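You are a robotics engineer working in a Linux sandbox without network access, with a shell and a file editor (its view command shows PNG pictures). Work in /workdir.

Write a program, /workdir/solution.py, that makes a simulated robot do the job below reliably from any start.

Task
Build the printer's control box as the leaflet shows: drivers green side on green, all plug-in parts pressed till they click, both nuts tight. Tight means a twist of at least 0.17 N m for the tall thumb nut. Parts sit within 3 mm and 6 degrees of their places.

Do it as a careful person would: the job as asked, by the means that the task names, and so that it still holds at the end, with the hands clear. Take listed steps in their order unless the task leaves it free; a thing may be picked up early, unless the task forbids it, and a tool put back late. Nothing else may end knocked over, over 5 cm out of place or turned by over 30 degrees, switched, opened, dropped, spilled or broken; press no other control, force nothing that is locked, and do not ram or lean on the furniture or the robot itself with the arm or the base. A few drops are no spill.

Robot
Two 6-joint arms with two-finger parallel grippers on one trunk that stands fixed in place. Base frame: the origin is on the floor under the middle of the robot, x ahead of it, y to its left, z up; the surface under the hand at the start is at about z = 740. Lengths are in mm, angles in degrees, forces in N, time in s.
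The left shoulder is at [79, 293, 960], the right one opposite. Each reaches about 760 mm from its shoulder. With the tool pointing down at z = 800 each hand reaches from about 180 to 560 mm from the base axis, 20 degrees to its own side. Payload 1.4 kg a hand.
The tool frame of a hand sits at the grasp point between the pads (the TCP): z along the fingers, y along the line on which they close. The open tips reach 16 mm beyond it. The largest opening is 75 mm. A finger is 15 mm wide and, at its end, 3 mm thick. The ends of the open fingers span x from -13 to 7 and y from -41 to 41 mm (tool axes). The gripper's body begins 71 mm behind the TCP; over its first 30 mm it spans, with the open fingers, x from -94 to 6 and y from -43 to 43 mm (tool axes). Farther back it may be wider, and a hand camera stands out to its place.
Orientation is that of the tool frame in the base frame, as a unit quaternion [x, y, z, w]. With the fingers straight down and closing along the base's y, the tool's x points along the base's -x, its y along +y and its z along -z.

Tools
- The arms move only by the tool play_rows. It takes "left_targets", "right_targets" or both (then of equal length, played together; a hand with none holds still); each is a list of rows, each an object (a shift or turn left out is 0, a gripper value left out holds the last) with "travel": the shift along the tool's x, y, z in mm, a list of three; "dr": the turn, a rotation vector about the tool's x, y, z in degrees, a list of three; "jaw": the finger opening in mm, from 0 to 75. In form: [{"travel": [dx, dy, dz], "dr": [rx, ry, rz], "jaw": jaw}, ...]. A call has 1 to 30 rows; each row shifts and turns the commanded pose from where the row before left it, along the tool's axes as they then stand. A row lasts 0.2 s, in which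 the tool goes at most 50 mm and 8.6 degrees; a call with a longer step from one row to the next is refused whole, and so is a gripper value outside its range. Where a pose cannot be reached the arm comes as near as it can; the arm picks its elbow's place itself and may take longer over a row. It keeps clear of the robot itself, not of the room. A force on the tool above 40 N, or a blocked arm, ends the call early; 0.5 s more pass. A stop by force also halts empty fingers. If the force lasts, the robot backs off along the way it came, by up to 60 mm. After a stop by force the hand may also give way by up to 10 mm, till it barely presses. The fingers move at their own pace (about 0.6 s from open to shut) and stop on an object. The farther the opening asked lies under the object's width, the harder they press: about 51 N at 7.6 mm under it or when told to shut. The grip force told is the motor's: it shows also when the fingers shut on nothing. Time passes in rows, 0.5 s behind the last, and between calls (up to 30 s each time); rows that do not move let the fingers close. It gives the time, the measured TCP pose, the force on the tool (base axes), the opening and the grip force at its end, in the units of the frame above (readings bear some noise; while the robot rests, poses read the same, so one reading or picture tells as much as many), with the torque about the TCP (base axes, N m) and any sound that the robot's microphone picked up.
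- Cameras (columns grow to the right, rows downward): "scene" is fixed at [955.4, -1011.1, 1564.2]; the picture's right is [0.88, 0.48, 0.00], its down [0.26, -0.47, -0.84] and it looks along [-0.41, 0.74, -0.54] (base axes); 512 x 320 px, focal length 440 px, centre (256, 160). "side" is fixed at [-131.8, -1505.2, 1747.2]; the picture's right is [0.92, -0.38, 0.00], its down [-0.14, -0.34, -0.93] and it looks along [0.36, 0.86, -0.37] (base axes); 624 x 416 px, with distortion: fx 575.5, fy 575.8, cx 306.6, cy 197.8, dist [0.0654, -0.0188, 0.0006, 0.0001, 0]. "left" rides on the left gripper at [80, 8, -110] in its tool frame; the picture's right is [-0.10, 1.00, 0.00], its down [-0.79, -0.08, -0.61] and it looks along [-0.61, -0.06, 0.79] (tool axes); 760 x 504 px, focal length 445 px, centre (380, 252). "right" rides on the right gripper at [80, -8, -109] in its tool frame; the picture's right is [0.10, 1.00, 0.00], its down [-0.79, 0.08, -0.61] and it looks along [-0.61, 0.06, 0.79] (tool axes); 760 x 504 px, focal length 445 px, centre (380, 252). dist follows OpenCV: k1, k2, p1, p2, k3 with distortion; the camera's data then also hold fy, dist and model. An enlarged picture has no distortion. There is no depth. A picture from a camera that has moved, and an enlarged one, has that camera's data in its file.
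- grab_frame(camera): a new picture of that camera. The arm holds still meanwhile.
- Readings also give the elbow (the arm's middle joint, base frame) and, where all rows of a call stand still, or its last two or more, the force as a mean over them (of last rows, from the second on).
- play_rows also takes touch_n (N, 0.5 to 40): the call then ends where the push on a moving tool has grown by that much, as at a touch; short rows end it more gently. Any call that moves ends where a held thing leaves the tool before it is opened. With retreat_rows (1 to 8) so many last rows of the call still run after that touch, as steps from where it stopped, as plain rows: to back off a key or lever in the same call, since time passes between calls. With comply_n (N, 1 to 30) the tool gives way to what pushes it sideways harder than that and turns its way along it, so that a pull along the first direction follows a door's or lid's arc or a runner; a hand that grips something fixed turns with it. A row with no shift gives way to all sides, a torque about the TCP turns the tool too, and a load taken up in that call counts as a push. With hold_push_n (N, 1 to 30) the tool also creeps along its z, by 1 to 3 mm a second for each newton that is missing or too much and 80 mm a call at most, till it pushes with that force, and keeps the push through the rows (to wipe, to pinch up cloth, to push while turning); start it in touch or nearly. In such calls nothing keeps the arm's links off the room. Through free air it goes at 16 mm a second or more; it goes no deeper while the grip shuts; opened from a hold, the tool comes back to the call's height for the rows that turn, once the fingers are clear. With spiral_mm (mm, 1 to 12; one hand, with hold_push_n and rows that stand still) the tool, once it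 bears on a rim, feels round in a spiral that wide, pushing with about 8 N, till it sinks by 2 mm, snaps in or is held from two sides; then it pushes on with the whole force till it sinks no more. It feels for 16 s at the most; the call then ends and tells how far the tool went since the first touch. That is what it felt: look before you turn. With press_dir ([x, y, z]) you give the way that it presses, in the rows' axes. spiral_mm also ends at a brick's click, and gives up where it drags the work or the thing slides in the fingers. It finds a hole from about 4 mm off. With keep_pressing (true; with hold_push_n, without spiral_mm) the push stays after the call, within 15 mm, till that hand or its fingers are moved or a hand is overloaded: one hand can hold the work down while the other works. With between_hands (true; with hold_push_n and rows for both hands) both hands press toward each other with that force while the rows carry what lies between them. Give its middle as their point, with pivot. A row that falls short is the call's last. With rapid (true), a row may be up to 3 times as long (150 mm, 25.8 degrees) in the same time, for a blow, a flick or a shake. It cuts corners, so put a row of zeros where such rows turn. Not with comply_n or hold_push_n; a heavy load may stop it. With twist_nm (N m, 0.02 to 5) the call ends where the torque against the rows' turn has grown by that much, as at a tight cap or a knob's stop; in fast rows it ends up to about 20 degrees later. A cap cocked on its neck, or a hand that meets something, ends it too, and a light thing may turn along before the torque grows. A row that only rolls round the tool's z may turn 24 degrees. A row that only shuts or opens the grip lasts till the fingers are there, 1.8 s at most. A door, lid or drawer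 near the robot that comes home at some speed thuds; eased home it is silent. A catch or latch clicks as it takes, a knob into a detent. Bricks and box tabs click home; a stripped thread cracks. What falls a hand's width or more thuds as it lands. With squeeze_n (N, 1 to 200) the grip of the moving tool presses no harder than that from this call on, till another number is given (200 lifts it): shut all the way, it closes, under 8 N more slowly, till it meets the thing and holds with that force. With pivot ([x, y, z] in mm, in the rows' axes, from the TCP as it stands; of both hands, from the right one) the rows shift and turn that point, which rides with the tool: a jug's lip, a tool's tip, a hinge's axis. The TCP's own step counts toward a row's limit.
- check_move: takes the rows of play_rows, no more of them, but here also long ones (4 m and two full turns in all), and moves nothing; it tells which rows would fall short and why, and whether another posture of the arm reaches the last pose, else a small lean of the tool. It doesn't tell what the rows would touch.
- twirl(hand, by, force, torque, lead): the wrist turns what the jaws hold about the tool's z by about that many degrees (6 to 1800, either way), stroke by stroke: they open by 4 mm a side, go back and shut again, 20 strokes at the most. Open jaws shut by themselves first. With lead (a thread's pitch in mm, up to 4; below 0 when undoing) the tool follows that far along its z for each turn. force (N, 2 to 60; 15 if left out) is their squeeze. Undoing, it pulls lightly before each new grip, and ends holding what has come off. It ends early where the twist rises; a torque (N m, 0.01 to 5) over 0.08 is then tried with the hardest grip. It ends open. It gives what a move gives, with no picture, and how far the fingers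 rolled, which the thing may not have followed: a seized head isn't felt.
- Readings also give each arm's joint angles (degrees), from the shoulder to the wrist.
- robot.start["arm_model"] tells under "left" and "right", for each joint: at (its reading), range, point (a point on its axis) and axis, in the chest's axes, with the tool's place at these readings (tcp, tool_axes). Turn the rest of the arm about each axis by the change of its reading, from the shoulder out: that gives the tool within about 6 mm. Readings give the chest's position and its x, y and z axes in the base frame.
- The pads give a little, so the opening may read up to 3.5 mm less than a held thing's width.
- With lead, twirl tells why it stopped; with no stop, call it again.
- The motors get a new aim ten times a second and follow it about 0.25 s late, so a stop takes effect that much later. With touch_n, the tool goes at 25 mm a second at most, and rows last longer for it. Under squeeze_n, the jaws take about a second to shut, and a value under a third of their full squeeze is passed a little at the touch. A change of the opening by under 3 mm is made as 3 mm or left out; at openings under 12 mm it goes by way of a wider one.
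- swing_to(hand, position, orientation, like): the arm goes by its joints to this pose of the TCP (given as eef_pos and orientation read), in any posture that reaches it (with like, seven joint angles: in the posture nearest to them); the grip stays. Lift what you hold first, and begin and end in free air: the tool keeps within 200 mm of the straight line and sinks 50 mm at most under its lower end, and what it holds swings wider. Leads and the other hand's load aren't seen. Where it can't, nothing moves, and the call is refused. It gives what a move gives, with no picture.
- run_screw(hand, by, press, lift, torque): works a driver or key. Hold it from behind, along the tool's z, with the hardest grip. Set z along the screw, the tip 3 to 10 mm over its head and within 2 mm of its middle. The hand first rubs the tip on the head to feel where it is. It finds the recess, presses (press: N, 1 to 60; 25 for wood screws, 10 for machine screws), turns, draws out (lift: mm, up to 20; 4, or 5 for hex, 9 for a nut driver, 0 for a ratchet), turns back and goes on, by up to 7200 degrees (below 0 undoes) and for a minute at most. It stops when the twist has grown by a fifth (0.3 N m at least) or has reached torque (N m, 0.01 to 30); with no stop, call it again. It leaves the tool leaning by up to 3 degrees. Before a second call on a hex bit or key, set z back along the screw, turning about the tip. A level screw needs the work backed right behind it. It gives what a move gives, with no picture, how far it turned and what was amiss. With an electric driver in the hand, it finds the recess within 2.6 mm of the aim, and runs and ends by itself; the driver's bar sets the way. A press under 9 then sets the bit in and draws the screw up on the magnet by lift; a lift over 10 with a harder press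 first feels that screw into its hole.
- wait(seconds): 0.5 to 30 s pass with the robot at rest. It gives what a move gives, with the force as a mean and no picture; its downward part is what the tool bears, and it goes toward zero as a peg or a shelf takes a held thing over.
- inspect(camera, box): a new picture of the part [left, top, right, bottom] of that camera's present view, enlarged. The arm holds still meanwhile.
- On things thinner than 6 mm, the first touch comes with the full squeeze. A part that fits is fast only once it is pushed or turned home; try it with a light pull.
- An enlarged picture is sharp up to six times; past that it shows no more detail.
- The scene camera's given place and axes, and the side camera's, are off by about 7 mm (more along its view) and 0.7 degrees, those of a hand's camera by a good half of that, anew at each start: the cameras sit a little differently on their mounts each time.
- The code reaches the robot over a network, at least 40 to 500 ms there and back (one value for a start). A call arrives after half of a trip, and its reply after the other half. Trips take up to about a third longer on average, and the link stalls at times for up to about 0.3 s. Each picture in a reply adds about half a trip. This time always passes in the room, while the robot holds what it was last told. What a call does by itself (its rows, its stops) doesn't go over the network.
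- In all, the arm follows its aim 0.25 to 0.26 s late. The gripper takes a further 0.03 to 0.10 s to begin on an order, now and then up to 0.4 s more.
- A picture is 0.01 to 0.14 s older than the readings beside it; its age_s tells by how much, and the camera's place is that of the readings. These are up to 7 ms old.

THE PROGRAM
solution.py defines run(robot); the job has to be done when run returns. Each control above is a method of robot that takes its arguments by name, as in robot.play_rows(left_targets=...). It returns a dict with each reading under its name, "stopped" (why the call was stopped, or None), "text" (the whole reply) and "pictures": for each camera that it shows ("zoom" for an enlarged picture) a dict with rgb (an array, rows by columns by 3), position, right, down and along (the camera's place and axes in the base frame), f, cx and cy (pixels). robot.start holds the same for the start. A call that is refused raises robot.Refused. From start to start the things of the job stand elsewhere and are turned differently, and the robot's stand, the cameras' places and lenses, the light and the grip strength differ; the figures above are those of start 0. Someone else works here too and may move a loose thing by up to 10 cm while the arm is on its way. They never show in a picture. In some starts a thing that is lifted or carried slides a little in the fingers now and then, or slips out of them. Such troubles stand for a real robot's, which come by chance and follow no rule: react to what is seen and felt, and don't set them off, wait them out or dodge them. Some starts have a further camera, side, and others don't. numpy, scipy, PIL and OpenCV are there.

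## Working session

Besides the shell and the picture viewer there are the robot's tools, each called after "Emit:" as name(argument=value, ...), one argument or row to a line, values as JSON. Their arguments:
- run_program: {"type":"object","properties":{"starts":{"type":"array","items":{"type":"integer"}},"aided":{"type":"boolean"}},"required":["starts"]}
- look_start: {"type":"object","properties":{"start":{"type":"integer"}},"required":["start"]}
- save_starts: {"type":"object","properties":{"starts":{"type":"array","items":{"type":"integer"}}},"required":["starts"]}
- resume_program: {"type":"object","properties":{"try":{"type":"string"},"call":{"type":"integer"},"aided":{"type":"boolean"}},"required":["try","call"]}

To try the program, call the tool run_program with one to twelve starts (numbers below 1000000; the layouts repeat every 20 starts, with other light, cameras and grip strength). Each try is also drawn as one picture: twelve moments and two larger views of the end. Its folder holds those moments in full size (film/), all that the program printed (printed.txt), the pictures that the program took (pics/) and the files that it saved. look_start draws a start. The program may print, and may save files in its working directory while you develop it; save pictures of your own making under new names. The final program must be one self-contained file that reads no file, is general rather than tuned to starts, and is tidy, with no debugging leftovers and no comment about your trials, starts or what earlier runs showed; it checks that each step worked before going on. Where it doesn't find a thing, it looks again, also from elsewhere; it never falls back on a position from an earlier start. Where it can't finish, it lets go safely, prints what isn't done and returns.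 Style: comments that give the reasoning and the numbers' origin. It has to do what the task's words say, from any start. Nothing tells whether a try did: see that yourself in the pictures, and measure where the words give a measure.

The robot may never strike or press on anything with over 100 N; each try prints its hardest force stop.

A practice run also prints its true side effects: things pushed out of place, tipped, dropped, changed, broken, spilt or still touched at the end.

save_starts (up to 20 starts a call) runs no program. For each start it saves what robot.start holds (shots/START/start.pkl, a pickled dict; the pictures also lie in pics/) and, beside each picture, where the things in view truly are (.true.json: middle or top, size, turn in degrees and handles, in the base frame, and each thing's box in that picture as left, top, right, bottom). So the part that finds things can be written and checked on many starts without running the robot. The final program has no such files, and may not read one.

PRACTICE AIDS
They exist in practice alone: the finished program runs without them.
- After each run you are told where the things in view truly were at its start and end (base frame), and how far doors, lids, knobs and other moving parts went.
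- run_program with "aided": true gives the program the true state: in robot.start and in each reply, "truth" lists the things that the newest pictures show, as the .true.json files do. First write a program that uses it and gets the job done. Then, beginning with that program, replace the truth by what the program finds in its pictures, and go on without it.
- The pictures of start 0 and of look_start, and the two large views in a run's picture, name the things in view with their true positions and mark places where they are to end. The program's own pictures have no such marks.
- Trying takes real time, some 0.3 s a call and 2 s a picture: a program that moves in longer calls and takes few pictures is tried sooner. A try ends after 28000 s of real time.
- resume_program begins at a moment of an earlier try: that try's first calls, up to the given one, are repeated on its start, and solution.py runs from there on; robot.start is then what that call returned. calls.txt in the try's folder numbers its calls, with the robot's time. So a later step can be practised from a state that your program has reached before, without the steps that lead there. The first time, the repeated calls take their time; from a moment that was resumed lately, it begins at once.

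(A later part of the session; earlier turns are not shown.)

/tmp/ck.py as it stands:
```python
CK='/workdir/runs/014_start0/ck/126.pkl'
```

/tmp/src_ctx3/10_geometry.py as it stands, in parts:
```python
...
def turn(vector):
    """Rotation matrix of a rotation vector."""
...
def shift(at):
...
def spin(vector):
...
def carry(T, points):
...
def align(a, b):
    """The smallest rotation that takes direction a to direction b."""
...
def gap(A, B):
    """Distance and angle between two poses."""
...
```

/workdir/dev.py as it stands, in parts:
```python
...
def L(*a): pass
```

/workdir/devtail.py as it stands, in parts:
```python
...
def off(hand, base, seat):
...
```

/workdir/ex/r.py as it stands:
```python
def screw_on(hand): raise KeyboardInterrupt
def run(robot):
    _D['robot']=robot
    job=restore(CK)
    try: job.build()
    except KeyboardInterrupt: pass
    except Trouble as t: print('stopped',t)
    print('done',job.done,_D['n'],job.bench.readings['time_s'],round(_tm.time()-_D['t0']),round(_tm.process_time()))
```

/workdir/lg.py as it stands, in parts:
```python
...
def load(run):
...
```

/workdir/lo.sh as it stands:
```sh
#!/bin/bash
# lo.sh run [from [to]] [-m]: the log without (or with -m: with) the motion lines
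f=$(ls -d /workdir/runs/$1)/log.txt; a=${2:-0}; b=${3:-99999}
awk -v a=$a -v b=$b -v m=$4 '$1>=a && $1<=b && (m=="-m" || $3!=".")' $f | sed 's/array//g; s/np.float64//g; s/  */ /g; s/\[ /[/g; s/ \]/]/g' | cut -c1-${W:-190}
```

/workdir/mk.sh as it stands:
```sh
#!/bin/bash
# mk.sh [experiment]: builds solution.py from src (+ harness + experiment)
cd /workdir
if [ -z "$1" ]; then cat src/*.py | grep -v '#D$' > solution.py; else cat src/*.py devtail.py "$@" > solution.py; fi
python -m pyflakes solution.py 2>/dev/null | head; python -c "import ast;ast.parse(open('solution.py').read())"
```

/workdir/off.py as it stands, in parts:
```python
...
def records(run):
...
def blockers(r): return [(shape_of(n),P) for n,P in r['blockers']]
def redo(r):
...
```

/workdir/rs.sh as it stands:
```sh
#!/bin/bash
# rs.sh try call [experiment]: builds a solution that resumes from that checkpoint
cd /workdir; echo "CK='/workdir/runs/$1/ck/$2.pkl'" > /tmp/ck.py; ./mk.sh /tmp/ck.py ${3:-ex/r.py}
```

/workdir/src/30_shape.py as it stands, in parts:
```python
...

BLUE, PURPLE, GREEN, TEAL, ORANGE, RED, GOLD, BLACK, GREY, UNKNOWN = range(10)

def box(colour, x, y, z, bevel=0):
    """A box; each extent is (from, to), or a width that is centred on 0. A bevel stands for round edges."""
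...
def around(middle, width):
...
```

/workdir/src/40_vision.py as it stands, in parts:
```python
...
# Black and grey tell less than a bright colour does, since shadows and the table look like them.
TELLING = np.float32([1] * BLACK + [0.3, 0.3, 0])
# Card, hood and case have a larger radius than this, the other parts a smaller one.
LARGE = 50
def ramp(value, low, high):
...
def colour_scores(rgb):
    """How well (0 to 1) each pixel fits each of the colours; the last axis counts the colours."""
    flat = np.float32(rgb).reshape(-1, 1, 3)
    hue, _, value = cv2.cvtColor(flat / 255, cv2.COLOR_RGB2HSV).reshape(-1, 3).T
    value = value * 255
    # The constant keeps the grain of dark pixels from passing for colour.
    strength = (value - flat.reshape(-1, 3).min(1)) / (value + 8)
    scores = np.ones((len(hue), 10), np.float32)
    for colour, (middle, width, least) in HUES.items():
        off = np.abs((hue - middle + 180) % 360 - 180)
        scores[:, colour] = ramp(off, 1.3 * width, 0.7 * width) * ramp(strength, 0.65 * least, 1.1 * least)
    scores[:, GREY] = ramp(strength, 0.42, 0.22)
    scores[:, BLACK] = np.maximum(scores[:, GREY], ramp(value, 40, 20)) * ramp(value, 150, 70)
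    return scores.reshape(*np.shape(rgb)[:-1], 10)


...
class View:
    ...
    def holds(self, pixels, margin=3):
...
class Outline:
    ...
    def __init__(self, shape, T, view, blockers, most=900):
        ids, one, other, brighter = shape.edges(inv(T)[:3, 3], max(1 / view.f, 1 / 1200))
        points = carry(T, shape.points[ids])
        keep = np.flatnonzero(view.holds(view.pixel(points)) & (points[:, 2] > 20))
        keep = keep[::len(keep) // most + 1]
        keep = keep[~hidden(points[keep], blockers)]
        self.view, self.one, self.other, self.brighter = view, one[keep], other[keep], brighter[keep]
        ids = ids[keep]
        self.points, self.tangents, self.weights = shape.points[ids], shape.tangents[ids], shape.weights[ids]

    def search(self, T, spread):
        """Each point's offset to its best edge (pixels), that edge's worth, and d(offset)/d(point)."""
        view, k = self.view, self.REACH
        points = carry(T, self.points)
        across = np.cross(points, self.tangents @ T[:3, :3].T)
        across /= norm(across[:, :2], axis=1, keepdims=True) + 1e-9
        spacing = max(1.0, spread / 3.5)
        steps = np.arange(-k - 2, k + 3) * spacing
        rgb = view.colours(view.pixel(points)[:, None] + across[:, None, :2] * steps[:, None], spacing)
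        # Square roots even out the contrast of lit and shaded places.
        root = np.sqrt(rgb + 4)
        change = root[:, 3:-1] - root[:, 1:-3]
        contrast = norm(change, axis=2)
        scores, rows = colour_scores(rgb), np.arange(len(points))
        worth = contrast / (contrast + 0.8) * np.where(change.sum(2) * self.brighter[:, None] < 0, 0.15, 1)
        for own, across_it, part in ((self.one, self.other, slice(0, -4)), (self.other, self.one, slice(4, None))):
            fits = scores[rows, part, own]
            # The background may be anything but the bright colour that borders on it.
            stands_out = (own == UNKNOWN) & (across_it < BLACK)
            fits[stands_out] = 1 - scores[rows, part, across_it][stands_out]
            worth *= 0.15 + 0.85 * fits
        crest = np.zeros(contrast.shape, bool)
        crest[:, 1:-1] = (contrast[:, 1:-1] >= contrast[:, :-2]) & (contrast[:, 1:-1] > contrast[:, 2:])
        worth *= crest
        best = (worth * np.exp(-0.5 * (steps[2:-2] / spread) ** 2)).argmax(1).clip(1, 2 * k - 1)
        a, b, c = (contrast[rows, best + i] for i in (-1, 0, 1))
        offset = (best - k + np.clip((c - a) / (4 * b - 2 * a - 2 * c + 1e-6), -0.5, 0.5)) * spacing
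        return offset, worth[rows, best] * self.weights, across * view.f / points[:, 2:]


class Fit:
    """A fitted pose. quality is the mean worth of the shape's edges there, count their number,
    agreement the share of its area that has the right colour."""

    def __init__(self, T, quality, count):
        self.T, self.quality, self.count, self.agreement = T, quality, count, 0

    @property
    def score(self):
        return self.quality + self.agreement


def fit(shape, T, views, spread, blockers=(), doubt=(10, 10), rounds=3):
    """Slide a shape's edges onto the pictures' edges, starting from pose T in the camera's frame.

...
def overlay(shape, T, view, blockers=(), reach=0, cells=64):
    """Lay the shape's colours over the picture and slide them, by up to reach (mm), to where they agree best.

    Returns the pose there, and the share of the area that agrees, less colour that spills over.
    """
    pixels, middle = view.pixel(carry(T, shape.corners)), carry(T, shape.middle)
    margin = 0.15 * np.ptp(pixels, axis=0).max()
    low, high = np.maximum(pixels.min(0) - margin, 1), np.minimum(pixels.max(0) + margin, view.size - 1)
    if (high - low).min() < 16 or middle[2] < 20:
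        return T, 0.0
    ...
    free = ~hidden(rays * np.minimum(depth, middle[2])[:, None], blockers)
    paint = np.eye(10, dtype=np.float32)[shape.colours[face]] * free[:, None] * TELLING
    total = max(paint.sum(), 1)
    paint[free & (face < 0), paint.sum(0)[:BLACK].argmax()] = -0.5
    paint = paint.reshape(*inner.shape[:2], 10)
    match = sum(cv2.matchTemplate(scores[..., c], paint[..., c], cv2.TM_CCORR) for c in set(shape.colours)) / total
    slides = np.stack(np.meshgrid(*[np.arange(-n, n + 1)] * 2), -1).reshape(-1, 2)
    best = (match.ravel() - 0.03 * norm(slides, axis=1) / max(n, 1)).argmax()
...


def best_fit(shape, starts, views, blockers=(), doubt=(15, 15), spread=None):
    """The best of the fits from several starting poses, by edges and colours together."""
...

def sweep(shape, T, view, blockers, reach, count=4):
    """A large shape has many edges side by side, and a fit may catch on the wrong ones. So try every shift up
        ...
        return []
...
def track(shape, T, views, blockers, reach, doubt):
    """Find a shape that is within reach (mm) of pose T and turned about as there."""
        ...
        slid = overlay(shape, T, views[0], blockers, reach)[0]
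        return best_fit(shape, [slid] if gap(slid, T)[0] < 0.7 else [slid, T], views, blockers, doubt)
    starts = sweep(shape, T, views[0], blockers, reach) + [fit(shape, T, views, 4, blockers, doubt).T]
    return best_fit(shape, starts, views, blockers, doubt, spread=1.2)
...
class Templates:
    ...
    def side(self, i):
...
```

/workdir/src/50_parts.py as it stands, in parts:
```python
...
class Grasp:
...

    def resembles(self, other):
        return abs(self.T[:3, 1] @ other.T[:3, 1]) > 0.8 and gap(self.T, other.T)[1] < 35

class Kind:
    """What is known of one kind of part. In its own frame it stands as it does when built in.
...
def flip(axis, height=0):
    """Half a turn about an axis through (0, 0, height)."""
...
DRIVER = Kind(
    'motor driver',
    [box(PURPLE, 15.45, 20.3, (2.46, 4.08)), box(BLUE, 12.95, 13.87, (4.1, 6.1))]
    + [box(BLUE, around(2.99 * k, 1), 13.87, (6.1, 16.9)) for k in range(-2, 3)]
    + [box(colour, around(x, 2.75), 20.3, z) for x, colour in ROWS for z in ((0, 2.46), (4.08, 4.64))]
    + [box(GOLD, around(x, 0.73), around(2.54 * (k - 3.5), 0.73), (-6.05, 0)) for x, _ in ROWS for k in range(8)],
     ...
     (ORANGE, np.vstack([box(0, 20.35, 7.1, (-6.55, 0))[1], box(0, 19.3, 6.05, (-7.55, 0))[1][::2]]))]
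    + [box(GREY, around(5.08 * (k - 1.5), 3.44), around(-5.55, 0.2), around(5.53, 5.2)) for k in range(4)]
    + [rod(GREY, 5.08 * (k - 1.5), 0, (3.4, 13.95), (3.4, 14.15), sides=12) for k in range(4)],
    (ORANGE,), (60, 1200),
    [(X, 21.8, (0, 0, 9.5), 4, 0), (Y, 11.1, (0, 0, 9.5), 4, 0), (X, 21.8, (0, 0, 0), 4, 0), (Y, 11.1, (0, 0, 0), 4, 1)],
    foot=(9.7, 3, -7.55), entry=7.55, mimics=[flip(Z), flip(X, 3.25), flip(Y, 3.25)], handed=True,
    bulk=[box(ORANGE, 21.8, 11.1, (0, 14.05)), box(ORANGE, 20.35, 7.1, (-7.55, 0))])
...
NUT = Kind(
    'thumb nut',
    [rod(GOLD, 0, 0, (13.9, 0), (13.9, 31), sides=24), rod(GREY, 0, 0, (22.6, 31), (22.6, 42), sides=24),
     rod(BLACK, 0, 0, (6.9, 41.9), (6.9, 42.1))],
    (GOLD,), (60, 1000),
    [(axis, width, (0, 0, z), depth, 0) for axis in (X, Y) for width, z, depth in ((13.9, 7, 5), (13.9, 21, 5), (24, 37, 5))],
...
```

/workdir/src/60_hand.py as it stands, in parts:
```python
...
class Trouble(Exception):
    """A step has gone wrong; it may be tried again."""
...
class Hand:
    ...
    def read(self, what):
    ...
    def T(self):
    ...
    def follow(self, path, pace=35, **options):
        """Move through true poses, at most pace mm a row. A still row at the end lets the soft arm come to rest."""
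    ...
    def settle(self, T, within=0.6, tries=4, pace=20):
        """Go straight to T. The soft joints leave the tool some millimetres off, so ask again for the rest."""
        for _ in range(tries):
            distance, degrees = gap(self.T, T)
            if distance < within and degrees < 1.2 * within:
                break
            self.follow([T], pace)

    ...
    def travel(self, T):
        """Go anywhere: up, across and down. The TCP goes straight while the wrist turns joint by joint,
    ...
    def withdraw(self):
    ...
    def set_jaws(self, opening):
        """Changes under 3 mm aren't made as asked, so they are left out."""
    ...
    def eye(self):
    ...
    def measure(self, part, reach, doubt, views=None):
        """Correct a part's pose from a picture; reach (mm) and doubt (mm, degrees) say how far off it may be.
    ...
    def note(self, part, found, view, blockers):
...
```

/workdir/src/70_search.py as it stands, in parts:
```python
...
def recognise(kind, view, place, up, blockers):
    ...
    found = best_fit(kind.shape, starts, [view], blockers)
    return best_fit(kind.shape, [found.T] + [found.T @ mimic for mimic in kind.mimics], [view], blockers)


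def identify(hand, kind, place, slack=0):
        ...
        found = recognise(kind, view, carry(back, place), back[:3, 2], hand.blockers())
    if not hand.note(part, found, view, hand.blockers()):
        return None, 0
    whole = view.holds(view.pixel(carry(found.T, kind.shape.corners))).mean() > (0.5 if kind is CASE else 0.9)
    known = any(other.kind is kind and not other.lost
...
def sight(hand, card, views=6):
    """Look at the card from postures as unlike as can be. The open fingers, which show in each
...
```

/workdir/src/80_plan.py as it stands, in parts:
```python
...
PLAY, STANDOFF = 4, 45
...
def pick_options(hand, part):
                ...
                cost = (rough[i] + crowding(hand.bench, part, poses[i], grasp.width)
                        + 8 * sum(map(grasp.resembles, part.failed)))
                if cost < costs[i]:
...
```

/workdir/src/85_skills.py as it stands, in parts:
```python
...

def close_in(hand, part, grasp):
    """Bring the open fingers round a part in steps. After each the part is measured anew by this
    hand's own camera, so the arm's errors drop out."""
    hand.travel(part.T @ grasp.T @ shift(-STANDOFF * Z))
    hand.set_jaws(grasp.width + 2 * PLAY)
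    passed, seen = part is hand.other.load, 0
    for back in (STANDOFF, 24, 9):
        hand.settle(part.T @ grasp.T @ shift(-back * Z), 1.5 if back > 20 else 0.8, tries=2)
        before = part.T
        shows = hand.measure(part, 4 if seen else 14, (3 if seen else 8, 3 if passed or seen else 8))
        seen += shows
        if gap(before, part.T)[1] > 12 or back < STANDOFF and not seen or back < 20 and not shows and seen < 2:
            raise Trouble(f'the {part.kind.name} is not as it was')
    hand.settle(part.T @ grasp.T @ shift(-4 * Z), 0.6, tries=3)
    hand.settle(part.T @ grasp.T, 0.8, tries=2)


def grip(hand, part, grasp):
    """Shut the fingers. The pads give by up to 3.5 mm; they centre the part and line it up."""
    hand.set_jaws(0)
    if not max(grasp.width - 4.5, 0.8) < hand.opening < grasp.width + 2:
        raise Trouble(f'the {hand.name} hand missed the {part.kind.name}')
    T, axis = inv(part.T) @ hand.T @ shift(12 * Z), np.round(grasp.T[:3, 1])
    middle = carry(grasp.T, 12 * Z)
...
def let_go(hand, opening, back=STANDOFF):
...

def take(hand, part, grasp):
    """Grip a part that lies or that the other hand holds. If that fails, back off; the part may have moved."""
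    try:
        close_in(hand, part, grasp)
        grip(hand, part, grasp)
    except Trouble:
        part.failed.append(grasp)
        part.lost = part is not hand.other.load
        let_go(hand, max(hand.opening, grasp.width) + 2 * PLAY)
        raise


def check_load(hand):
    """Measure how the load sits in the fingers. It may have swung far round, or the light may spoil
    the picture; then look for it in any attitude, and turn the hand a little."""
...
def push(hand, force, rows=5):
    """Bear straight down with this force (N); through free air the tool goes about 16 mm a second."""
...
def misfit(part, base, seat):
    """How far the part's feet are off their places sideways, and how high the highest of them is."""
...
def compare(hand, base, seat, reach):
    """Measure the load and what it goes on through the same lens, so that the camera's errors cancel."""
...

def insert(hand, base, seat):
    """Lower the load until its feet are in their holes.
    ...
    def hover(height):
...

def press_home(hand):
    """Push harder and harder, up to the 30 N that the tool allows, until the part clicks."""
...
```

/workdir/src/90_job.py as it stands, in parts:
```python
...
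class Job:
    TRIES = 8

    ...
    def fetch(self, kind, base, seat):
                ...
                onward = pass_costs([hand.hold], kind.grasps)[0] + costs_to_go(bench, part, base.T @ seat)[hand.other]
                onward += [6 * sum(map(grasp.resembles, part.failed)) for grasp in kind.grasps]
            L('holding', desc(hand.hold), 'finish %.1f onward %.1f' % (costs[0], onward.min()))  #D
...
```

View /workdir/v/a.png

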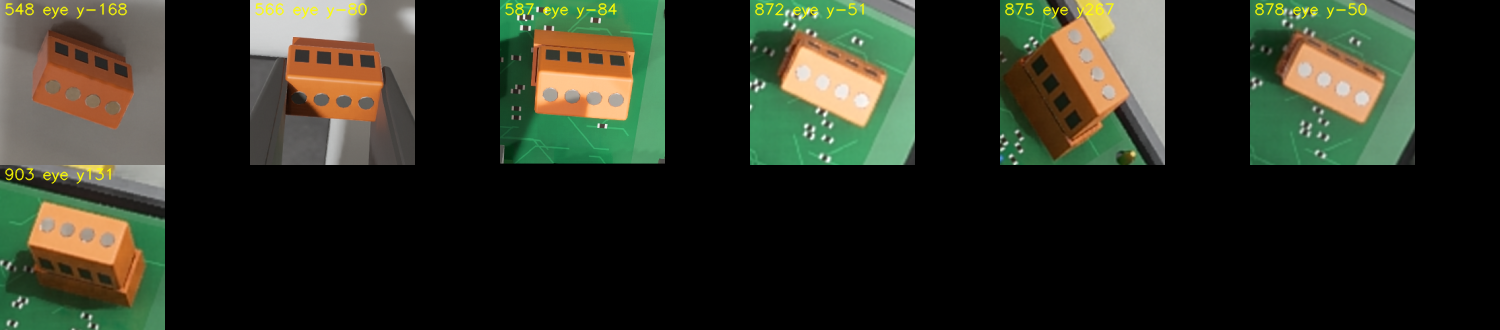

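```bash
cd /workdir && export OMP_NUM_THREADS=1 && cp -r src /tmp/src_ctx4 && cat > ed.py <<'EOF'
def sub(f, old, new, n=1):
    import glob
    p=glob.glob('/workdir/src/%s*'%f)[0];s=open(p).read()
    assert s.count(old)>=1,('missing',old)
    assert n!=1 or s.count(old)==1,('many',old)
    open(p,'w').write(s.replace(old,new))
def between(f, start, end, new):
    import glob
    p=glob.glob('/workdir/src/%s*'%f)[0];s=open(p).read()
    a=s.index(start);b=s.index(end,a+1) if end else len(s)
    open(p,'w').write(s[:a]+new+s[b:])
EOF
python - <<'EOF'
from ed import *
sub('30','BLUE, PURPLE, GREEN, TEAL, ORANGE, RED, GOLD, BLACK, GREY, UNKNOWN = range(10)','BLUE, PURPLE, GREEN, TEAL, ORANGE, RED, GOLD, BLACK, GREY, UNKNOWN, GLARE = range(11)')
sub('40','[0.3, 0.3, 0])','[0.3, 0.3, 0, 0])')
sub('40','np.ones((len(hue), 10), np.float32)','np.ones((len(hue), 11), np.float32)')
sub('40','''    return scores.reshape(*np.shape(rgb)[:-1], 10)''','''    # The card's board and the hood's top may mirror the lamp, which bleaches them.
    scores[:, GLARE] = 0.7 * ramp(value, 130, 180) * ramp(strength, 0.4, 0.3) * (1 - scores[:, GREEN:TEAL + 1].max(1))
    return scores.reshape(*np.shape(rgb)[:-1], 11)''')
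sub('40','''        ids = ids[keep]
''','''        ids, self.large = ids[keep], shape.radius > LARGE
''')
sub('40','''            fits = scores[rows, part, own]
''','''            fits = scores[rows, part, own] + scores[:, part, GLARE] * (self.large & np.isin(own, (GREEN, TEAL)))[:, None]
''')
sub('40','np.eye(10, dtype=np.float32)','np.eye(11, dtype=np.float32)')
sub('40','''    total = max(paint.sum(), 1)
''','''    total = max(paint.sum(), 1)
    paint[:, GLARE] = (paint[:, GREEN] + paint[:, TEAL]) * (shape.radius > LARGE)
''')
sub('40','''    paint = paint.reshape(*inner.shape[:2], 10)
    match = sum(cv2.matchTemplate(scores[..., c], paint[..., c], cv2.TM_CCORR) for c in set(shape.colours)) / total
''','''    paint = paint.reshape(*inner.shape[:2], 11)
    match = sum(cv2.matchTemplate(scores[..., c], paint[..., c], cv2.TM_CCORR) for c in {*shape.colours, GLARE}) / total
''')
sub('40','''def sweep(''','''def retilt(shape, found, views, blockers):
    """A small part looks much alike tilted one way or the other, so try tilts all round the line of sight."""
    middle = carry(found.T, shape.middle)
    axes = [align(Z, middle) @ turn(degrees * Z) @ X for degrees in range(0, 360, 60)]
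    starts = [shift(middle) @ spin(degrees * axis) @ shift(-middle) @ found.T for degrees in (18, 36) for axis in axes]
    other = best_fit(shape, starts, views, blockers)
    return other if other.score > found.score + 0.03 else found


def sweep(''')
sub('40','''        return best_fit(shape, [slid] if gap(slid, T)[0] < 0.7 else [slid, T], views, blockers, doubt)
''','''        found = best_fit(shape, [slid] if gap(slid, T)[0] < 0.7 else [slid, T], views, blockers, doubt)
        return retilt(shape, found, views, blockers) if doubt[1] >= 8 else found
''')
sub('70','''    return best_fit(kind.shape, [found.T] + [found.T @ mimic for mimic in kind.mimics], [view], blockers)
''','''    found = best_fit(kind.shape, [found.T] + [found.T @ mimic for mimic in kind.mimics], [view], blockers)
    return retilt(kind.shape, found, [view], blockers) if kind.small else found
''')
sub('70','''    if not hand.note(part, found, view, hand.blockers()):
        return None, 0
''','''    for base in (base for base in hand.bench.built if base.kind is kind and base.lost):
        # What has been plugged in hides some of it.
        riders = [(other.kind.shape, found.T @ inv(base.T) @ other.T) for other in hand.bench.built if other.kind.small]
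        found = track(kind.shape, found.T, [view], hand.blockers() + riders, 8, (4, 3))
    if not hand.note(part, found, view, hand.blockers()):
        return None, 0
''')
sub('50','''    + [box(GREY, around(5.08 * (k - 1.5), 3.44), around(-5.55, 0.2), around(5.53, 5.2)) for k in range(4)]
''','''    + [box(GREY, around(5.08 * (k - 1.5), 3.44), around(y, 0.2), around(5.53, 5.2)) for k in range(4) for y in (-5.55, 5.55)]
''')
sub('50','mimics=[flip(Z), flip(X, 3.25), flip(Y, 3.25)], handed=True,','twins=[flip(Z)], mimics=[flip(X, 3.25)],')
between('50','    def resembles(','class Kind','''    def likeness(self, other):
        """From 0 to 1: how far the fingers come to the same spots, and from the same side."""
        near = norm(carry(self.T, 12 * Z) - carry(other.T, 12 * Z)) < 4
        return (abs(self.T[:3, 1] @ other.T[:3, 1]) > 0.8) * (0.7 * near + 0.3 * (gap(self.T, other.T)[1] < 35))


''')
sub('80','+ 8 * sum(map(grasp.resembles, part.failed)))','+ 18 * sum(map(grasp.likeness, part.failed)))')
sub('90','[6 * sum(map(grasp.resembles, part.failed))','[6 * sum(map(grasp.likeness, part.failed))')
sub('90','TRIES = 8','TRIES = 14')
sub('60','''    @property
    def extent(self):''','''    @property
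    def touching(self):
        """At rest in free air the force reads under 4 N."""
        return norm(self.read('contact_force')) > 6.5

    @property
    def extent(self):''')
sub('60','''        for _ in range(tries):
            distance, degrees = gap(self.T, T)
            if distance < within and degrees < 1.2 * within:
                break
''','''        for again in range(tries):
            distance, degrees = gap(self.T, T)
            if distance < within and degrees < 1.2 * within or again and self.touching:
                break
''')
between('85','def close_in(','def grip(','''def close_in(hand, part, grasp):
    """Bring the open fingers round a part in steps. After each the part is measured anew by this
    hand's own camera, so the arm's errors drop out."""
    planned, passed, seen = part.T, part is hand.other.load, 0
    hand.travel(part.T @ grasp.T @ shift(-STANDOFF * Z))
    # Where a finger has found no room, open less widely.
    hand.set_jaws(grasp.width + 2 * (PLAY if passed or not part.failed else 2.5))
    for back in (STANDOFF, 24, 9):
        hand.settle(part.T @ grasp.T @ shift(-back * Z), 1.5 if back > 20 else 0.8, tries=2)
        shows = hand.measure(part, 4 if seen else 14, (3 if seen else 8, 3 if passed or seen else 8))
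        seen += shows
        if back < STANDOFF and not seen or back < 20 and not shows and seen < 2:
            part.lost = not passed
            raise Trouble(f'the {part.kind.name} is not where it was')
        if gap(planned, part.T)[1] > 12:
            raise Trouble(f'the {part.kind.name} is turned otherwise than it seemed')
    hand.settle(part.T @ grasp.T @ shift(-4 * Z), 0.6, tries=3)
    hand.settle(part.T @ grasp.T, 0.8, tries=2)
    if hand.touching and (inv(hand.T) @ part.T @ grasp.T)[2, 3] > grasp.depth - 0.5:
        raise Trouble(f'something is in the way beside the {part.kind.name}')


''')
sub('85','''        raise Trouble(f'the {hand.name} hand missed the {part.kind.name}')''','''        part.lost = part is not hand.other.load
        raise Trouble(f'the {hand.name} hand missed the {part.kind.name}')''')
between('85','def take(','def check_load','''def take(hand, part, grasp):
    """Grip a part that lies or that the other hand holds. If that fails, back off and shun this grasp,
    unless it was planned on a wrong attitude."""
    planned = part.T
    try:
        close_in(hand, part, grasp)
        grip(hand, part, grasp)
    except Trouble:
        part.failed += [grasp] * (gap(planned, part.T)[1] <= 12 and 1)
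        let_go(hand, max(hand.opening, grasp.width + 2 * PLAY))
        raise


''')
sub('85','''        part.failed += [grasp] * (gap(planned, part.T)[1] <= 12 and 1)
''','''        if gap(planned, part.T)[1] <= 12:
            part.failed.append(grasp)
''')
between('85','def insert(','def press_home','''def hover(hand, base, seat, height):
    """The tool's pose with the load's feet this high over their holes."""
    return base.T @ seat @ shift((hand.load.kind.entry + height) * Z) @ hand.hold.T


def aim(hand, base, seat):
    """Bring the feet close over the seat. The joints have some backlash that the readings don't show,
    so the last word is the camera's."""
    def aimed(within):
        sideways, high = misfit(hand.load, base, seat)
        L('aim', height, '%.1f' % sideways, off(hand, base, seat))  #D
        return sideways < within and high < hand.load.kind.entry + 5.5

    height = 7
    hand.follow([hover(hand, base, seat, height)], pace=10)
    for _ in range(4):
        compare(hand, base, seat, 4)
        if aimed(0.8):
            return
        for _ in range(4):
            height = max(height - 1.3, 3)
            hand.follow([hover(hand, base, seat, height)], pace=10)
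            if aimed(0.6):
                break


# If well aimed tries miss, the load is measured a little wrongly; then the aim goes round the seat.
ASIDE = [0 * X] * 2 + [radius * turn(degrees * Z) @ X for radius, first in ((1.1, 0), (1.7, 45), (2.4, 0))
                       for degrees in first + np.array([0, 180, 90, 270])]


def insert(hand, base, seat):
    """Lower the load until its feet are in their holes.

    Each move of the soft arm ends up to a millimetre off, about the play that the feet have, and the
    arm is too soft to slide them sideways. So aim, touch down lightly, and on a miss lift and aim anew.
    """
    part, kind, misses = hand.load, hand.load.kind, 0
    hand.other.withdraw()
    hand.travel(hover(hand, base, seat, 32))
    seen = compare(hand, base, seat, 14)
    hand.follow([hover(hand, base, seat, 16)], pace=10)
    seen += compare(hand, base, seat, 6 if seen else 14)
    # A large part may hide the case; that has been measured just before.
    for _ in ASIDE if seen or not kind.small else []:
        target = seat @ shift(ASIDE[misses])
        aim(hand, base, target)
        push(hand, 4, rows=5 + int(kind.entry / 2))
        compare(hand, base, seat, 4)
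        L('peck', misses, kind.name, '%.1f %.1f' % misfit(part, base, seat), off(hand, base, seat), 'votes %.2f' % part.votes)  #D
        sideways, high = misfit(part, base, seat)
        # From 2.2 mm off, a driver's pins go down outside the socket's walls.
        if high < kind.entry - (0.8 if kind is NUT else 2.7) and sideways < (1.6 if kind is DRIVER else 4):
            return
        misses += misfit(part, base, target)[0] < 1
        hand.follow([shift((kind.entry + 7 - high) * Z) @ hand.T], pace=10)
    base.lost = True
    raise Trouble(f'the {kind.name} does not find its place')


''')
EOF
cat > /tmp/a.py <<'EOF'
import sys; sys.path.insert(0,'/workdir')
from off import *
for run in ('015_start0','014_start13'):
  rs=[r for r in records(run) if r['shape']=='card']
  for r in sorted(rs,key=lambda r:r['a'])[:7]+sorted(rs,key=lambda r:r['q'])[:4]:
    F,vs=redo(r);print(run,r['n'],r['fn'],'q %.2f>%.2f a %.2f>%.2f'%(r['q'],F.quality,r['a'],F.agreement),'%.1f %.1f'%gap(F.T,r['out']))
EOF
python /tmp/a.py
```

```text
015_start0 368 track q 0.31>0.38 a 0.30>0.67 0.2 0.1
015_start0 371 track q 0.33>0.39 a 0.34>0.67 0.3 0.1
015_start0 1016 track q 0.23>0.23 a 0.43>0.55 0.7 0.2
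015_start0 1007 track q 0.25>0.22 a 0.45>0.54 6.0 1.4
015_start0 984 track q 0.21>0.23 a 0.49>0.55 5.1 0.7
015_start0 993 track q 0.26>0.28 a 0.53>0.55 10.5 1.1
015_start0 1024 track q 0.47>0.54 a 0.57>0.59 0.1 0.1
015_start0 984 track q 0.21>0.23 a 0.49>0.55 5.1 0.7
015_start0 1016 track q 0.23>0.23 a 0.43>0.55 0.7 0.2
015_start0 1007 track q 0.25>0.22 a 0.45>0.54 6.0 1.4
015_start0 875 recognise q 0.25>0.27 a 0.70>0.69 0.6 0.5
014_start13 114 track q 0.06>0.06 a 0.26>0.35 0.5 1.1
014_start13 117 track q 0.06>0.06 a 0.27>0.36 1.4 2.3
014_start13 9 recognise q 0.24>0.22 a 0.53>0.55 10.4 5.6
014_start13 34 recognise q 0.34>0.33 a 0.69>0.69 0.9 1.1
014_start13 31 recognise q 0.56>0.57 a 0.81>0.81 0.1 0.1
014_start13 70 recognise q 0.60>0.61 a 0.82>0.83 0.0 0.0
014_start13 24 recognise q 0.66>0.68 a 0.83>0.84 0.0 0.0
014_start13 117 track q 0.06>0.06 a 0.27>0.36 1.4 2.3
014_start13 114 track q 0.06>0.06 a 0.26>0.35 0.5 1.1
014_start13 9 recognise q 0.24>0.22 a 0.53>0.55 10.4 5.6
014_start13 34 recognise q 0.34>0.33 a 0.69>0.69 0.9 1.1
```

```bash
cd /workdir && ./rs.sh 015_start0 587
```

```text
(no output)
```

Emit:
resume_program(
  try="015_start0",
  call=587,
  aided=true,
)

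```text
start 0: the program ran to its end; ended at 1634 s after 441 calls; force stops 0; side effects: control driver2 on the floor; picture: runs/016_start0/film.png
truly, at the start (base frame, mm): controller case middle [560.0, 50.0, 754.0], turned -90.0 degrees; controller card middle [543.0, -188.0, 760.0], turned -13.0 degrees; fan hood middle [494.0, 377.0, 768.0], turned -105.0 degrees; motor driver middle [449.0, -290.0, 757.0], turned -75.0 degrees; motor driver middle [406.0, -347.0, 757.0], turned -7.0 degrees; motor driver middle [450.0, -318.0, 757.0], turned 61.0 degrees; motor driver middle [572.0, -282.0, 748.0], turned -150.0 degrees; flat fuse middle [362.0, -220.0, 749.0], turned -52.0 degrees; terminal block middle [401.0, -269.0, 757.0], turned -86.0 degrees; tall thumb nut middle [506.0, 180.0, 754.0], turned -73.0 degrees; tall thumb nut middle [353.0, 366.0, 756.0], turned 106.0 degrees; fan hood board middle [439.0, 330.0, 743.0], turned -90.0 degrees; circuit parts board middle [459.0, -235.0, 747.0], turned -86.0 degrees
truly, at the end (base frame, mm): controller case middle [433.0, 60.0, 754.0], turned 69.0 degrees; controller card middle [429.0, 61.0, 761.0], turned 69.0 degrees; fan hood middle [494.0, 377.0, 768.0], turned -105.0 degrees; motor driver middle [404.0, 56.0, 768.0], turned 69.0 degrees; motor driver middle [394.0, 30.0, 768.0], turned 69.0 degrees; motor driver middle [821.0, 780.0, 8.0], turned 80.0 degrees; motor driver middle [571.0, 42.0, 750.0], turned -72.0 degrees; flat fuse middle [385.0, 245.0, 749.0], turned 90.0 degrees; terminal block middle [402.0, -270.0, 757.0], turned -86.0 degrees; tall thumb nut middle [506.0, 180.0, 754.0], turned -71.0 degrees; tall thumb nut middle [356.0, 367.0, 756.0], turned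 48.0 degrees; fan hood board middle [439.0, 330.0, 743.0], turned -90.0 degrees; circuit parts board middle [460.0, -236.0, 747.0], turned -86.0 degrees
Trouble: the fuse is turned otherwise than it seemed
Trouble: something is in the way beside the fuse
Trouble: the fuse has turned in the left hand
Trouble: the fuse is not where it was
Trouble: the fuse has turned in the left hand
Trouble: the fuse could not be turned in the hands
Trouble: the fuse is turned otherwise than it seemed
Trouble: the fuse is turned otherwise than it seemed
Trouble: the fuse is turned otherwise than it seemed
Trouble: the fuse is turned otherwise than it seemed
Trouble: the fuse is turned otherwise than it seemed
Trouble: the fuse is turned otherwise than it seemed
Trouble: the fuse is turned otherwise than it seemed
Trouble: the fuse is turned otherwise than it seemed
stopped gave up after 14 tries
done 6 1028 1633.9 2362 223
```

```bash
cd /workdir; ./lo.sh 016_start0 | grep -v ' measure \| aim ' | cut -c1-150 | head -120
```

```text
 587 961 pick fuse 22.2 right [365.5 -210.8 743.5] w19 pad[-0.2 -1.6 1.] a+90
 593 986 TROUBLE the fuse is turned otherwise than it seemed
 593 986 pick fuse 19.9 right [362.7 -218.2 746.2] w19 pad[0. -1. 0.7] a+105
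 606 1000 TROUBLE something is in the way beside the fuse
 606 1000 pick fuse 38.0 right [362.8 -217.5 747.3] w19 pad[-0. -1. 0.7] a+105
 624 1017 holding w19 pad[0. -4.2 -2.5] a+102 finish inf onward 12.9
 624 1017 pass 14.1 w5 pad[0.1 0. 9.] a-15 [365.8 -85.6 874.4] [-18.9 46.9 -86.3]
 647 1054 holding w5 pad[-0.1 -0.2 8.9] a-19 finish 2.8 onward 38.1
 647 1054 == checkpoint 647 holding fuse
 677 1100 peck 0 fuse 0.6 7.2 off [0.6 0. 7.2] [-0.1 -0.1 0.] votes 0.00
 690 1117 peck 1 fuse 0.4 7.1 off [0.1 0.3 7.1] [0.6 -0.1 0.1] votes 0.00
 711 1144 peck 2 fuse 2.0 7.1 off [2. -0.1 7.] [2.3 0.3 -0.2] votes 0.00
 731 1169 peck 3 fuse 1.2 7.4 off [1.1 0.2 7.4] [1. -0. -1.7] votes 0.00
 753 1196 peck 3 fuse 2.3 7.3 off [2. 0.3 7.2] [2. -0.5 -3.] votes 0.00
 768 1215 peck 3 fuse 0.9 10.2 off [-0.9 0.3 10.1] [-0.5 0.5 0.1] votes 0.00
 787 1238 peck 4 fuse 0.9 6.8 off [-0.2 0.8 6.8] [0.6 0.4 0.2] votes 0.00
 811 1267 peck 5 fuse 2.2 7.5 off [1.2 -1.9 7.5] [0.4 -0.2 -0.1] votes 0.00
 830 1292 peck 5 fuse 0.2 7.0 off [0.2 -0.1 7.] [0. 0.1 0.3] votes 0.00
 846 1314 peck 5 fuse 0.9 6.9 off [0.1 -0.9 6.9] [0.5 0.1 0.3] votes 0.00
 870 1346 peck 6 fuse 2.2 6.5 off [2.2 0.1 6.4] [1. 0.7 -0.6] votes 0.00
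 898 1388 TROUBLE the fuse has turned in the left hand
 901 1393 holding w5 pad[6. -1.1 12.5] a-39 finish inf onward 24.9
 901 1393 pass 26.9 w5 pad[0.7 0. 0.3] a+135 [407.8 77.6 960.6] [74.5 -58. -33.1]
 922 1426 holding w5 pad[-5.2 -1.1 1.3] a+125 finish inf onward 24.4
 922 1426 pass 26.1 w19 pad[0. 0. 9.] a+0 [393. -4.1 912.1] [-27.5 66.8 -69.2]
 933 1449 TROUBLE the fuse is not where it was
 936 1451 holding w5 pad[-4.5 -1. 1.3] a+125 finish inf onward 25.0
 936 1451 pass 25.9 w19 pad[0. 0. 9.] a+0 [444.3 23.1 931.1] [-6.6 71.2 -69.9]
 959 1489 holding w19 pad[-0.8 0.7 7.4] a+2 finish 0.4 onward 24.7
 959 1489 == checkpoint 959 holding fuse
 971 1516 TROUBLE the fuse has turned in the left hand
 974 1524 holding w19 pad[2.7 -3.3 2.8] a+23 finish inf onward inf
 980 1541 TROUBLE the fuse could not be turned in the hands
 984 1545 identify l fuse OK [378.3 248.4 750.4] q0.59 a0.95 n109 low -6 vs truth [2.2 2.6 -10.] yaw 89/90 tilt 65/90
 984 1545 pick fuse 15.0 right [387.2 247.6 739.] w19 pad[-0.1 -3.1 10.3] a+17
 991 1560 TROUBLE the fuse is turned otherwise than it seemed
 991 1560 pick fuse 24.8 left [394.7 248.9 751.4] w19 pad[0. -3.1 1.3] a+90
 998 1575 TROUBLE the fuse is turned otherwise than it seemed
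 998 1575 pick fuse 21.3 left [384.3 249.3 742.8] w19 pad[0.1 -1.8 0.6] a+105
1002 1581 TROUBLE the fuse is turned otherwise than it seemed
1002 1581 pick fuse 17.9 left [384.2 249.8 742.6] w5 pad[0.2 -2.7 10.2] a+16
1008 1592 TROUBLE the fuse is turned otherwise than it seemed
1008 1592 pick fuse 22.9 left [387.1 246.9 744.7] w19 pad[-0. -2.3 1.] a+90
1013 1602 TROUBLE the fuse is turned otherwise than it seemed
1013 1602 pick fuse 20.8 left [386.1 247.7 742.1] w5 pad[-0. -3.1 10.3] a+16
1019 1614 TROUBLE the fuse is turned otherwise than it seemed
1019 1614 pick fuse 22.9 left [387.3 248.6 744.5] w19 pad[-0. -2.3 1.] a+90
1024 1624 TROUBLE the fuse is turned otherwise than it seemed
1024 1624 pick fuse 20.9 left [386. 247.4 742.2] w5 pad[-0.1 -3.1 10.3] a+16
1028 1634 TROUBLE the fuse is turned otherwise than it seemed
```

```bash
cd /workdir && export OMP_NUM_THREADS=1 && ./lo.sh 016_start0 648 712 -m | grep -v '\. l 2 \| aim ' | sed "s/'press_dir[^}]*//" | cut -c1-150 | head -44;  python sh.py 016_start0 3 506 649 650 676 689 829 869 897 958 970
```

```text
 648 1062 . l 30 d [70.4 55.3 -28.3] at [413.6 38.4 860.8] F [-2.3 1.1 -0.4] w 4.2 
 649 1064 . l 10 d [-12.8 22.2 44.3] at [432. 71.1 825.1] F [-0.4 -0.5 -0.4] w 4.2 
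 650 1064 measure l fuse OK q0.49 a0.70 n48 moved(tool) [-0. -0.3 0.1] [1. 0.2 0.5] vs truth [1.3 3.9 -2.2] yaw -133/48 tilt 1/4 
 651 1064 measure l card OK q0.67 a0.82 n467 moved(tool) [1.1 1. 5.6] [1.1 0.1 -0.1] vs truth [1.4 4.9 -3.1] yaw 48/48 tilt 0/0 
 652 1069 . l 4 d [4.2 -0. 21.5] at [432.6 75.5 802.7] F [-0.3 0. 0.2] w 4.2 
 653 1069 measure l fuse OK q0.44 a0.67 n46 moved(tool) [0.1 -0. -0.1] [-0.4 0. 0.1] vs truth [-0.2 3.6 -1.5] yaw -132/49 tilt 1/4 
 654 1069 measure l card OK q0.60 a0.75 n507 moved(tool) [0.4 0.2 -0.5] [-0.1 0. -0.1] vs truth [0.8 4.6 -2.7] yaw 48/48 tilt 1/0 
 656 1073 measure l fuse OK q0.48 a0.65 n46 moved(tool) [0. -0.1 -0.] [-0.1 0.1 0.4] vs truth [0.4 2.6 -1.4] yaw -132/50 tilt 1/4 
 657 1073 measure l card OK q0.57 a0.75 n508 moved(tool) [-0.1 -0.6 0.] [0.2 -0. 0.1] vs truth [1.4 4.3 -2.7] yaw 48/48 tilt 0/0 
 661 1080 measure l fuse OK q0.45 a0.65 n47 moved(tool) [0. 0. -0.] [0.1 0. 0.] vs truth [-0.7 2.3 -2.4] yaw -132/50 tilt 1/4 
 662 1080 measure l card OK q0.56 a0.71 n486 moved(tool) [1.2 0.4 -0.] [-0. 0.1 0.] vs truth [0.3 3.6 -3.1] yaw 48/48 tilt 1/0 
 667 1087 measure l fuse OK q0.41 a0.65 n47 moved(tool) [0. -0. -0.] [0.2 -0.1 -0.] vs truth [-0.5 1.3 -1.9] yaw -132/50 tilt 0/4 
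 668 1087 measure l card OK q0.59 a0.70 n451 moved(tool) [0.9 -0.1 -0.4] [0.2 -0.1 0.2] vs truth [-0.2 2.7 -3.] yaw 48/48 tilt 0/0 
 673 1094 measure l fuse OK q0.42 a0.64 n47 moved(tool) [-0.1 0. 0.] [0.1 0. -0.] vs truth [-0.8 1.1 -1.9] yaw -132/50 tilt 0/5 
 674 1094 measure l card OK q0.59 a0.72 n446 moved(tool) [-0.2 0.2 -0.1] [-0.3 -0. -0.] vs truth [-0.3 3.1 -2.8] yaw 48/48 tilt 0/0 
 675 1100 . l 8 d [0 0 0] {'hold_push_n': 4, } at [430.8 72.9 787.4] F [-0.4 -1. 6.1] w 4.2 
 676 1100 measure l fuse OK q0.45 a0.64 n41 moved(tool) [0. -0. 0.] [-0.2 0.1 0.] vs truth [-0.9 1.8 -2.4] yaw -132/50 tilt 0/5 
 677 1100 measure l card OK q0.57 a0.71 n409 moved(tool) [-0.3 0. 1.1] [0.1 -0.1 -0.] vs truth [0.1 3.6 -3.7] yaw 48/48 tilt 0/0 
 677 1100 peck 0 fuse 0.6 7.2 off [0.6 0. 7.2] [-0.1 -0.1 0.] votes 0.00
 680 1105 measure l fuse OK q0.39 a0.64 n47 moved(tool) [0. 0. -0.] [-0. 0. 0.1] vs truth [-0.6 1.1 -1.6] yaw -132/50 tilt 1/4 
 681 1105 measure l card OK q0.56 a0.74 n514 moved(tool) [-0.2 -0.3 -1.3] [-0.1 0.1 -0.] vs truth [0.2 3.2 -2.4] yaw 48/48 tilt 0/0 
 686 1112 measure l fuse OK q0.46 a0.64 n47 moved(tool) [0. -0. 0.] [0.2 0.1 -0.1] vs truth [-0.6 2. -1.9] yaw -132/50 tilt 0/5 
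 687 1112 measure l card OK q0.56 a0.72 n473 moved(tool) [-0. -0.2 0.3] [0.1 0.1 -0.1] vs truth [0.4 3.2 -2.6] yaw 48/48 tilt 0/0 
 688 1117 . l 8 d [0 0 0] {'hold_push_n': 4, } at [431.1 72.9 787.5] F [0.1 -1.1 6.1] w 4.2 
 689 1117 measure l fuse OK q0.39 a0.63 n41 moved(tool) [-0. 0. -0.] [0. 0.1 -0.1] vs truth [-0.4 1.7 -2.2] yaw -132/50 tilt 1/5 
 690 1117 measure l card OK q0.55 a0.70 n435 moved(tool) [0.3 0.3 0.5] [-0. -0. 0.1] vs truth [0.1 3.2 -3.2] yaw 48/48 tilt 0/0 
 690 1117 peck 1 fuse 0.4 7.1 off [0.1 0.3 7.1] [0.6 -0.1 0.1] votes 0.00
 693 1122 measure l fuse OK q0.42 a0.64 n47 moved(tool) [0. -0. 0.] [-0.6 0. 0.5] vs truth [-0.8 0.7 -2.2] yaw -132/50 tilt 1/5 
 694 1122 measure l card OK q0.59 a0.72 n486 moved(tool) [0.2 -0.1 -0.4] [-0.1 -0.1 0.2] vs truth [-0.1 2.9 -2.8] yaw 48/48 tilt 0/0 
 699 1129 measure l fuse OK q0.43 a0.63 n47 moved(tool) [-0.1 0. 0.] [0.5 -0.1 -0.4] vs truth [0.3 1.9 -1.7] yaw -132/50 tilt 0/5 
 700 1129 measure l card OK q0.56 a0.71 n467 moved(tool) [-0.9 0.1 -1.] [0.4 -0.1 -0.7] vs truth [0.1 3.4 -1.6] yaw 48/49 tilt 0/1 
 702 1133 measure l fuse OK q0.45 a0.63 n47 moved(tool) [0.1 -0. -0.] [-0.2 0.1 0.1] vs truth [0.4 2.6 -1.2] yaw -132/50 tilt 0/5 
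 703 1133 measure l card OK q0.59 a0.70 n416 moved(tool) [-0.7 0.2 0.] [0.4 -0. -0.4] vs truth [0.4 4. -2.4] yaw 48/49 tilt 1/1 
 706 1138 measure l fuse OK q0.47 a0.62 n47 moved(tool) [-0.1 -0. -0.] [-0. -0. 0.1] vs truth [0.5 2.6 -1.7] yaw -132/50 tilt 1/5 
 707 1138 measure l card OK q0.56 a0.70 n429 moved(tool) [-1.1 0.3 -0.7] [0.9 -0.3 -0.3] vs truth [1.6 4.9 -2.4] yaw 48/49 tilt 2/2 
 709 1144 . l 8 d [0 0 0] {'hold_push_n': 4, } at [429.5 74.6 786.7] F [-0.3 0.9 2.3] w 4.2 
 710 1144 measure l fuse OK q0.41 a0.61 n33 moved(tool) [-0. 0. 0.] [0.3 0.1 -0.3] vs truth [0.5 3.2 -2.4] yaw -131/51 tilt 2/6 
 711 1144 measure l card OK q0.58 a0.77 n401 moved(tool) [0.6 0.1 3.] [-1.9 0.4 0.2] vs truth [0.8 4.2 -3.4] yaw 49/49 tilt 0/0 
 711 1144 peck 2 fuse 2.0 7.1 off [2. -0.1 7.] [2.3 0.3 -0.2] votes 0.00
```

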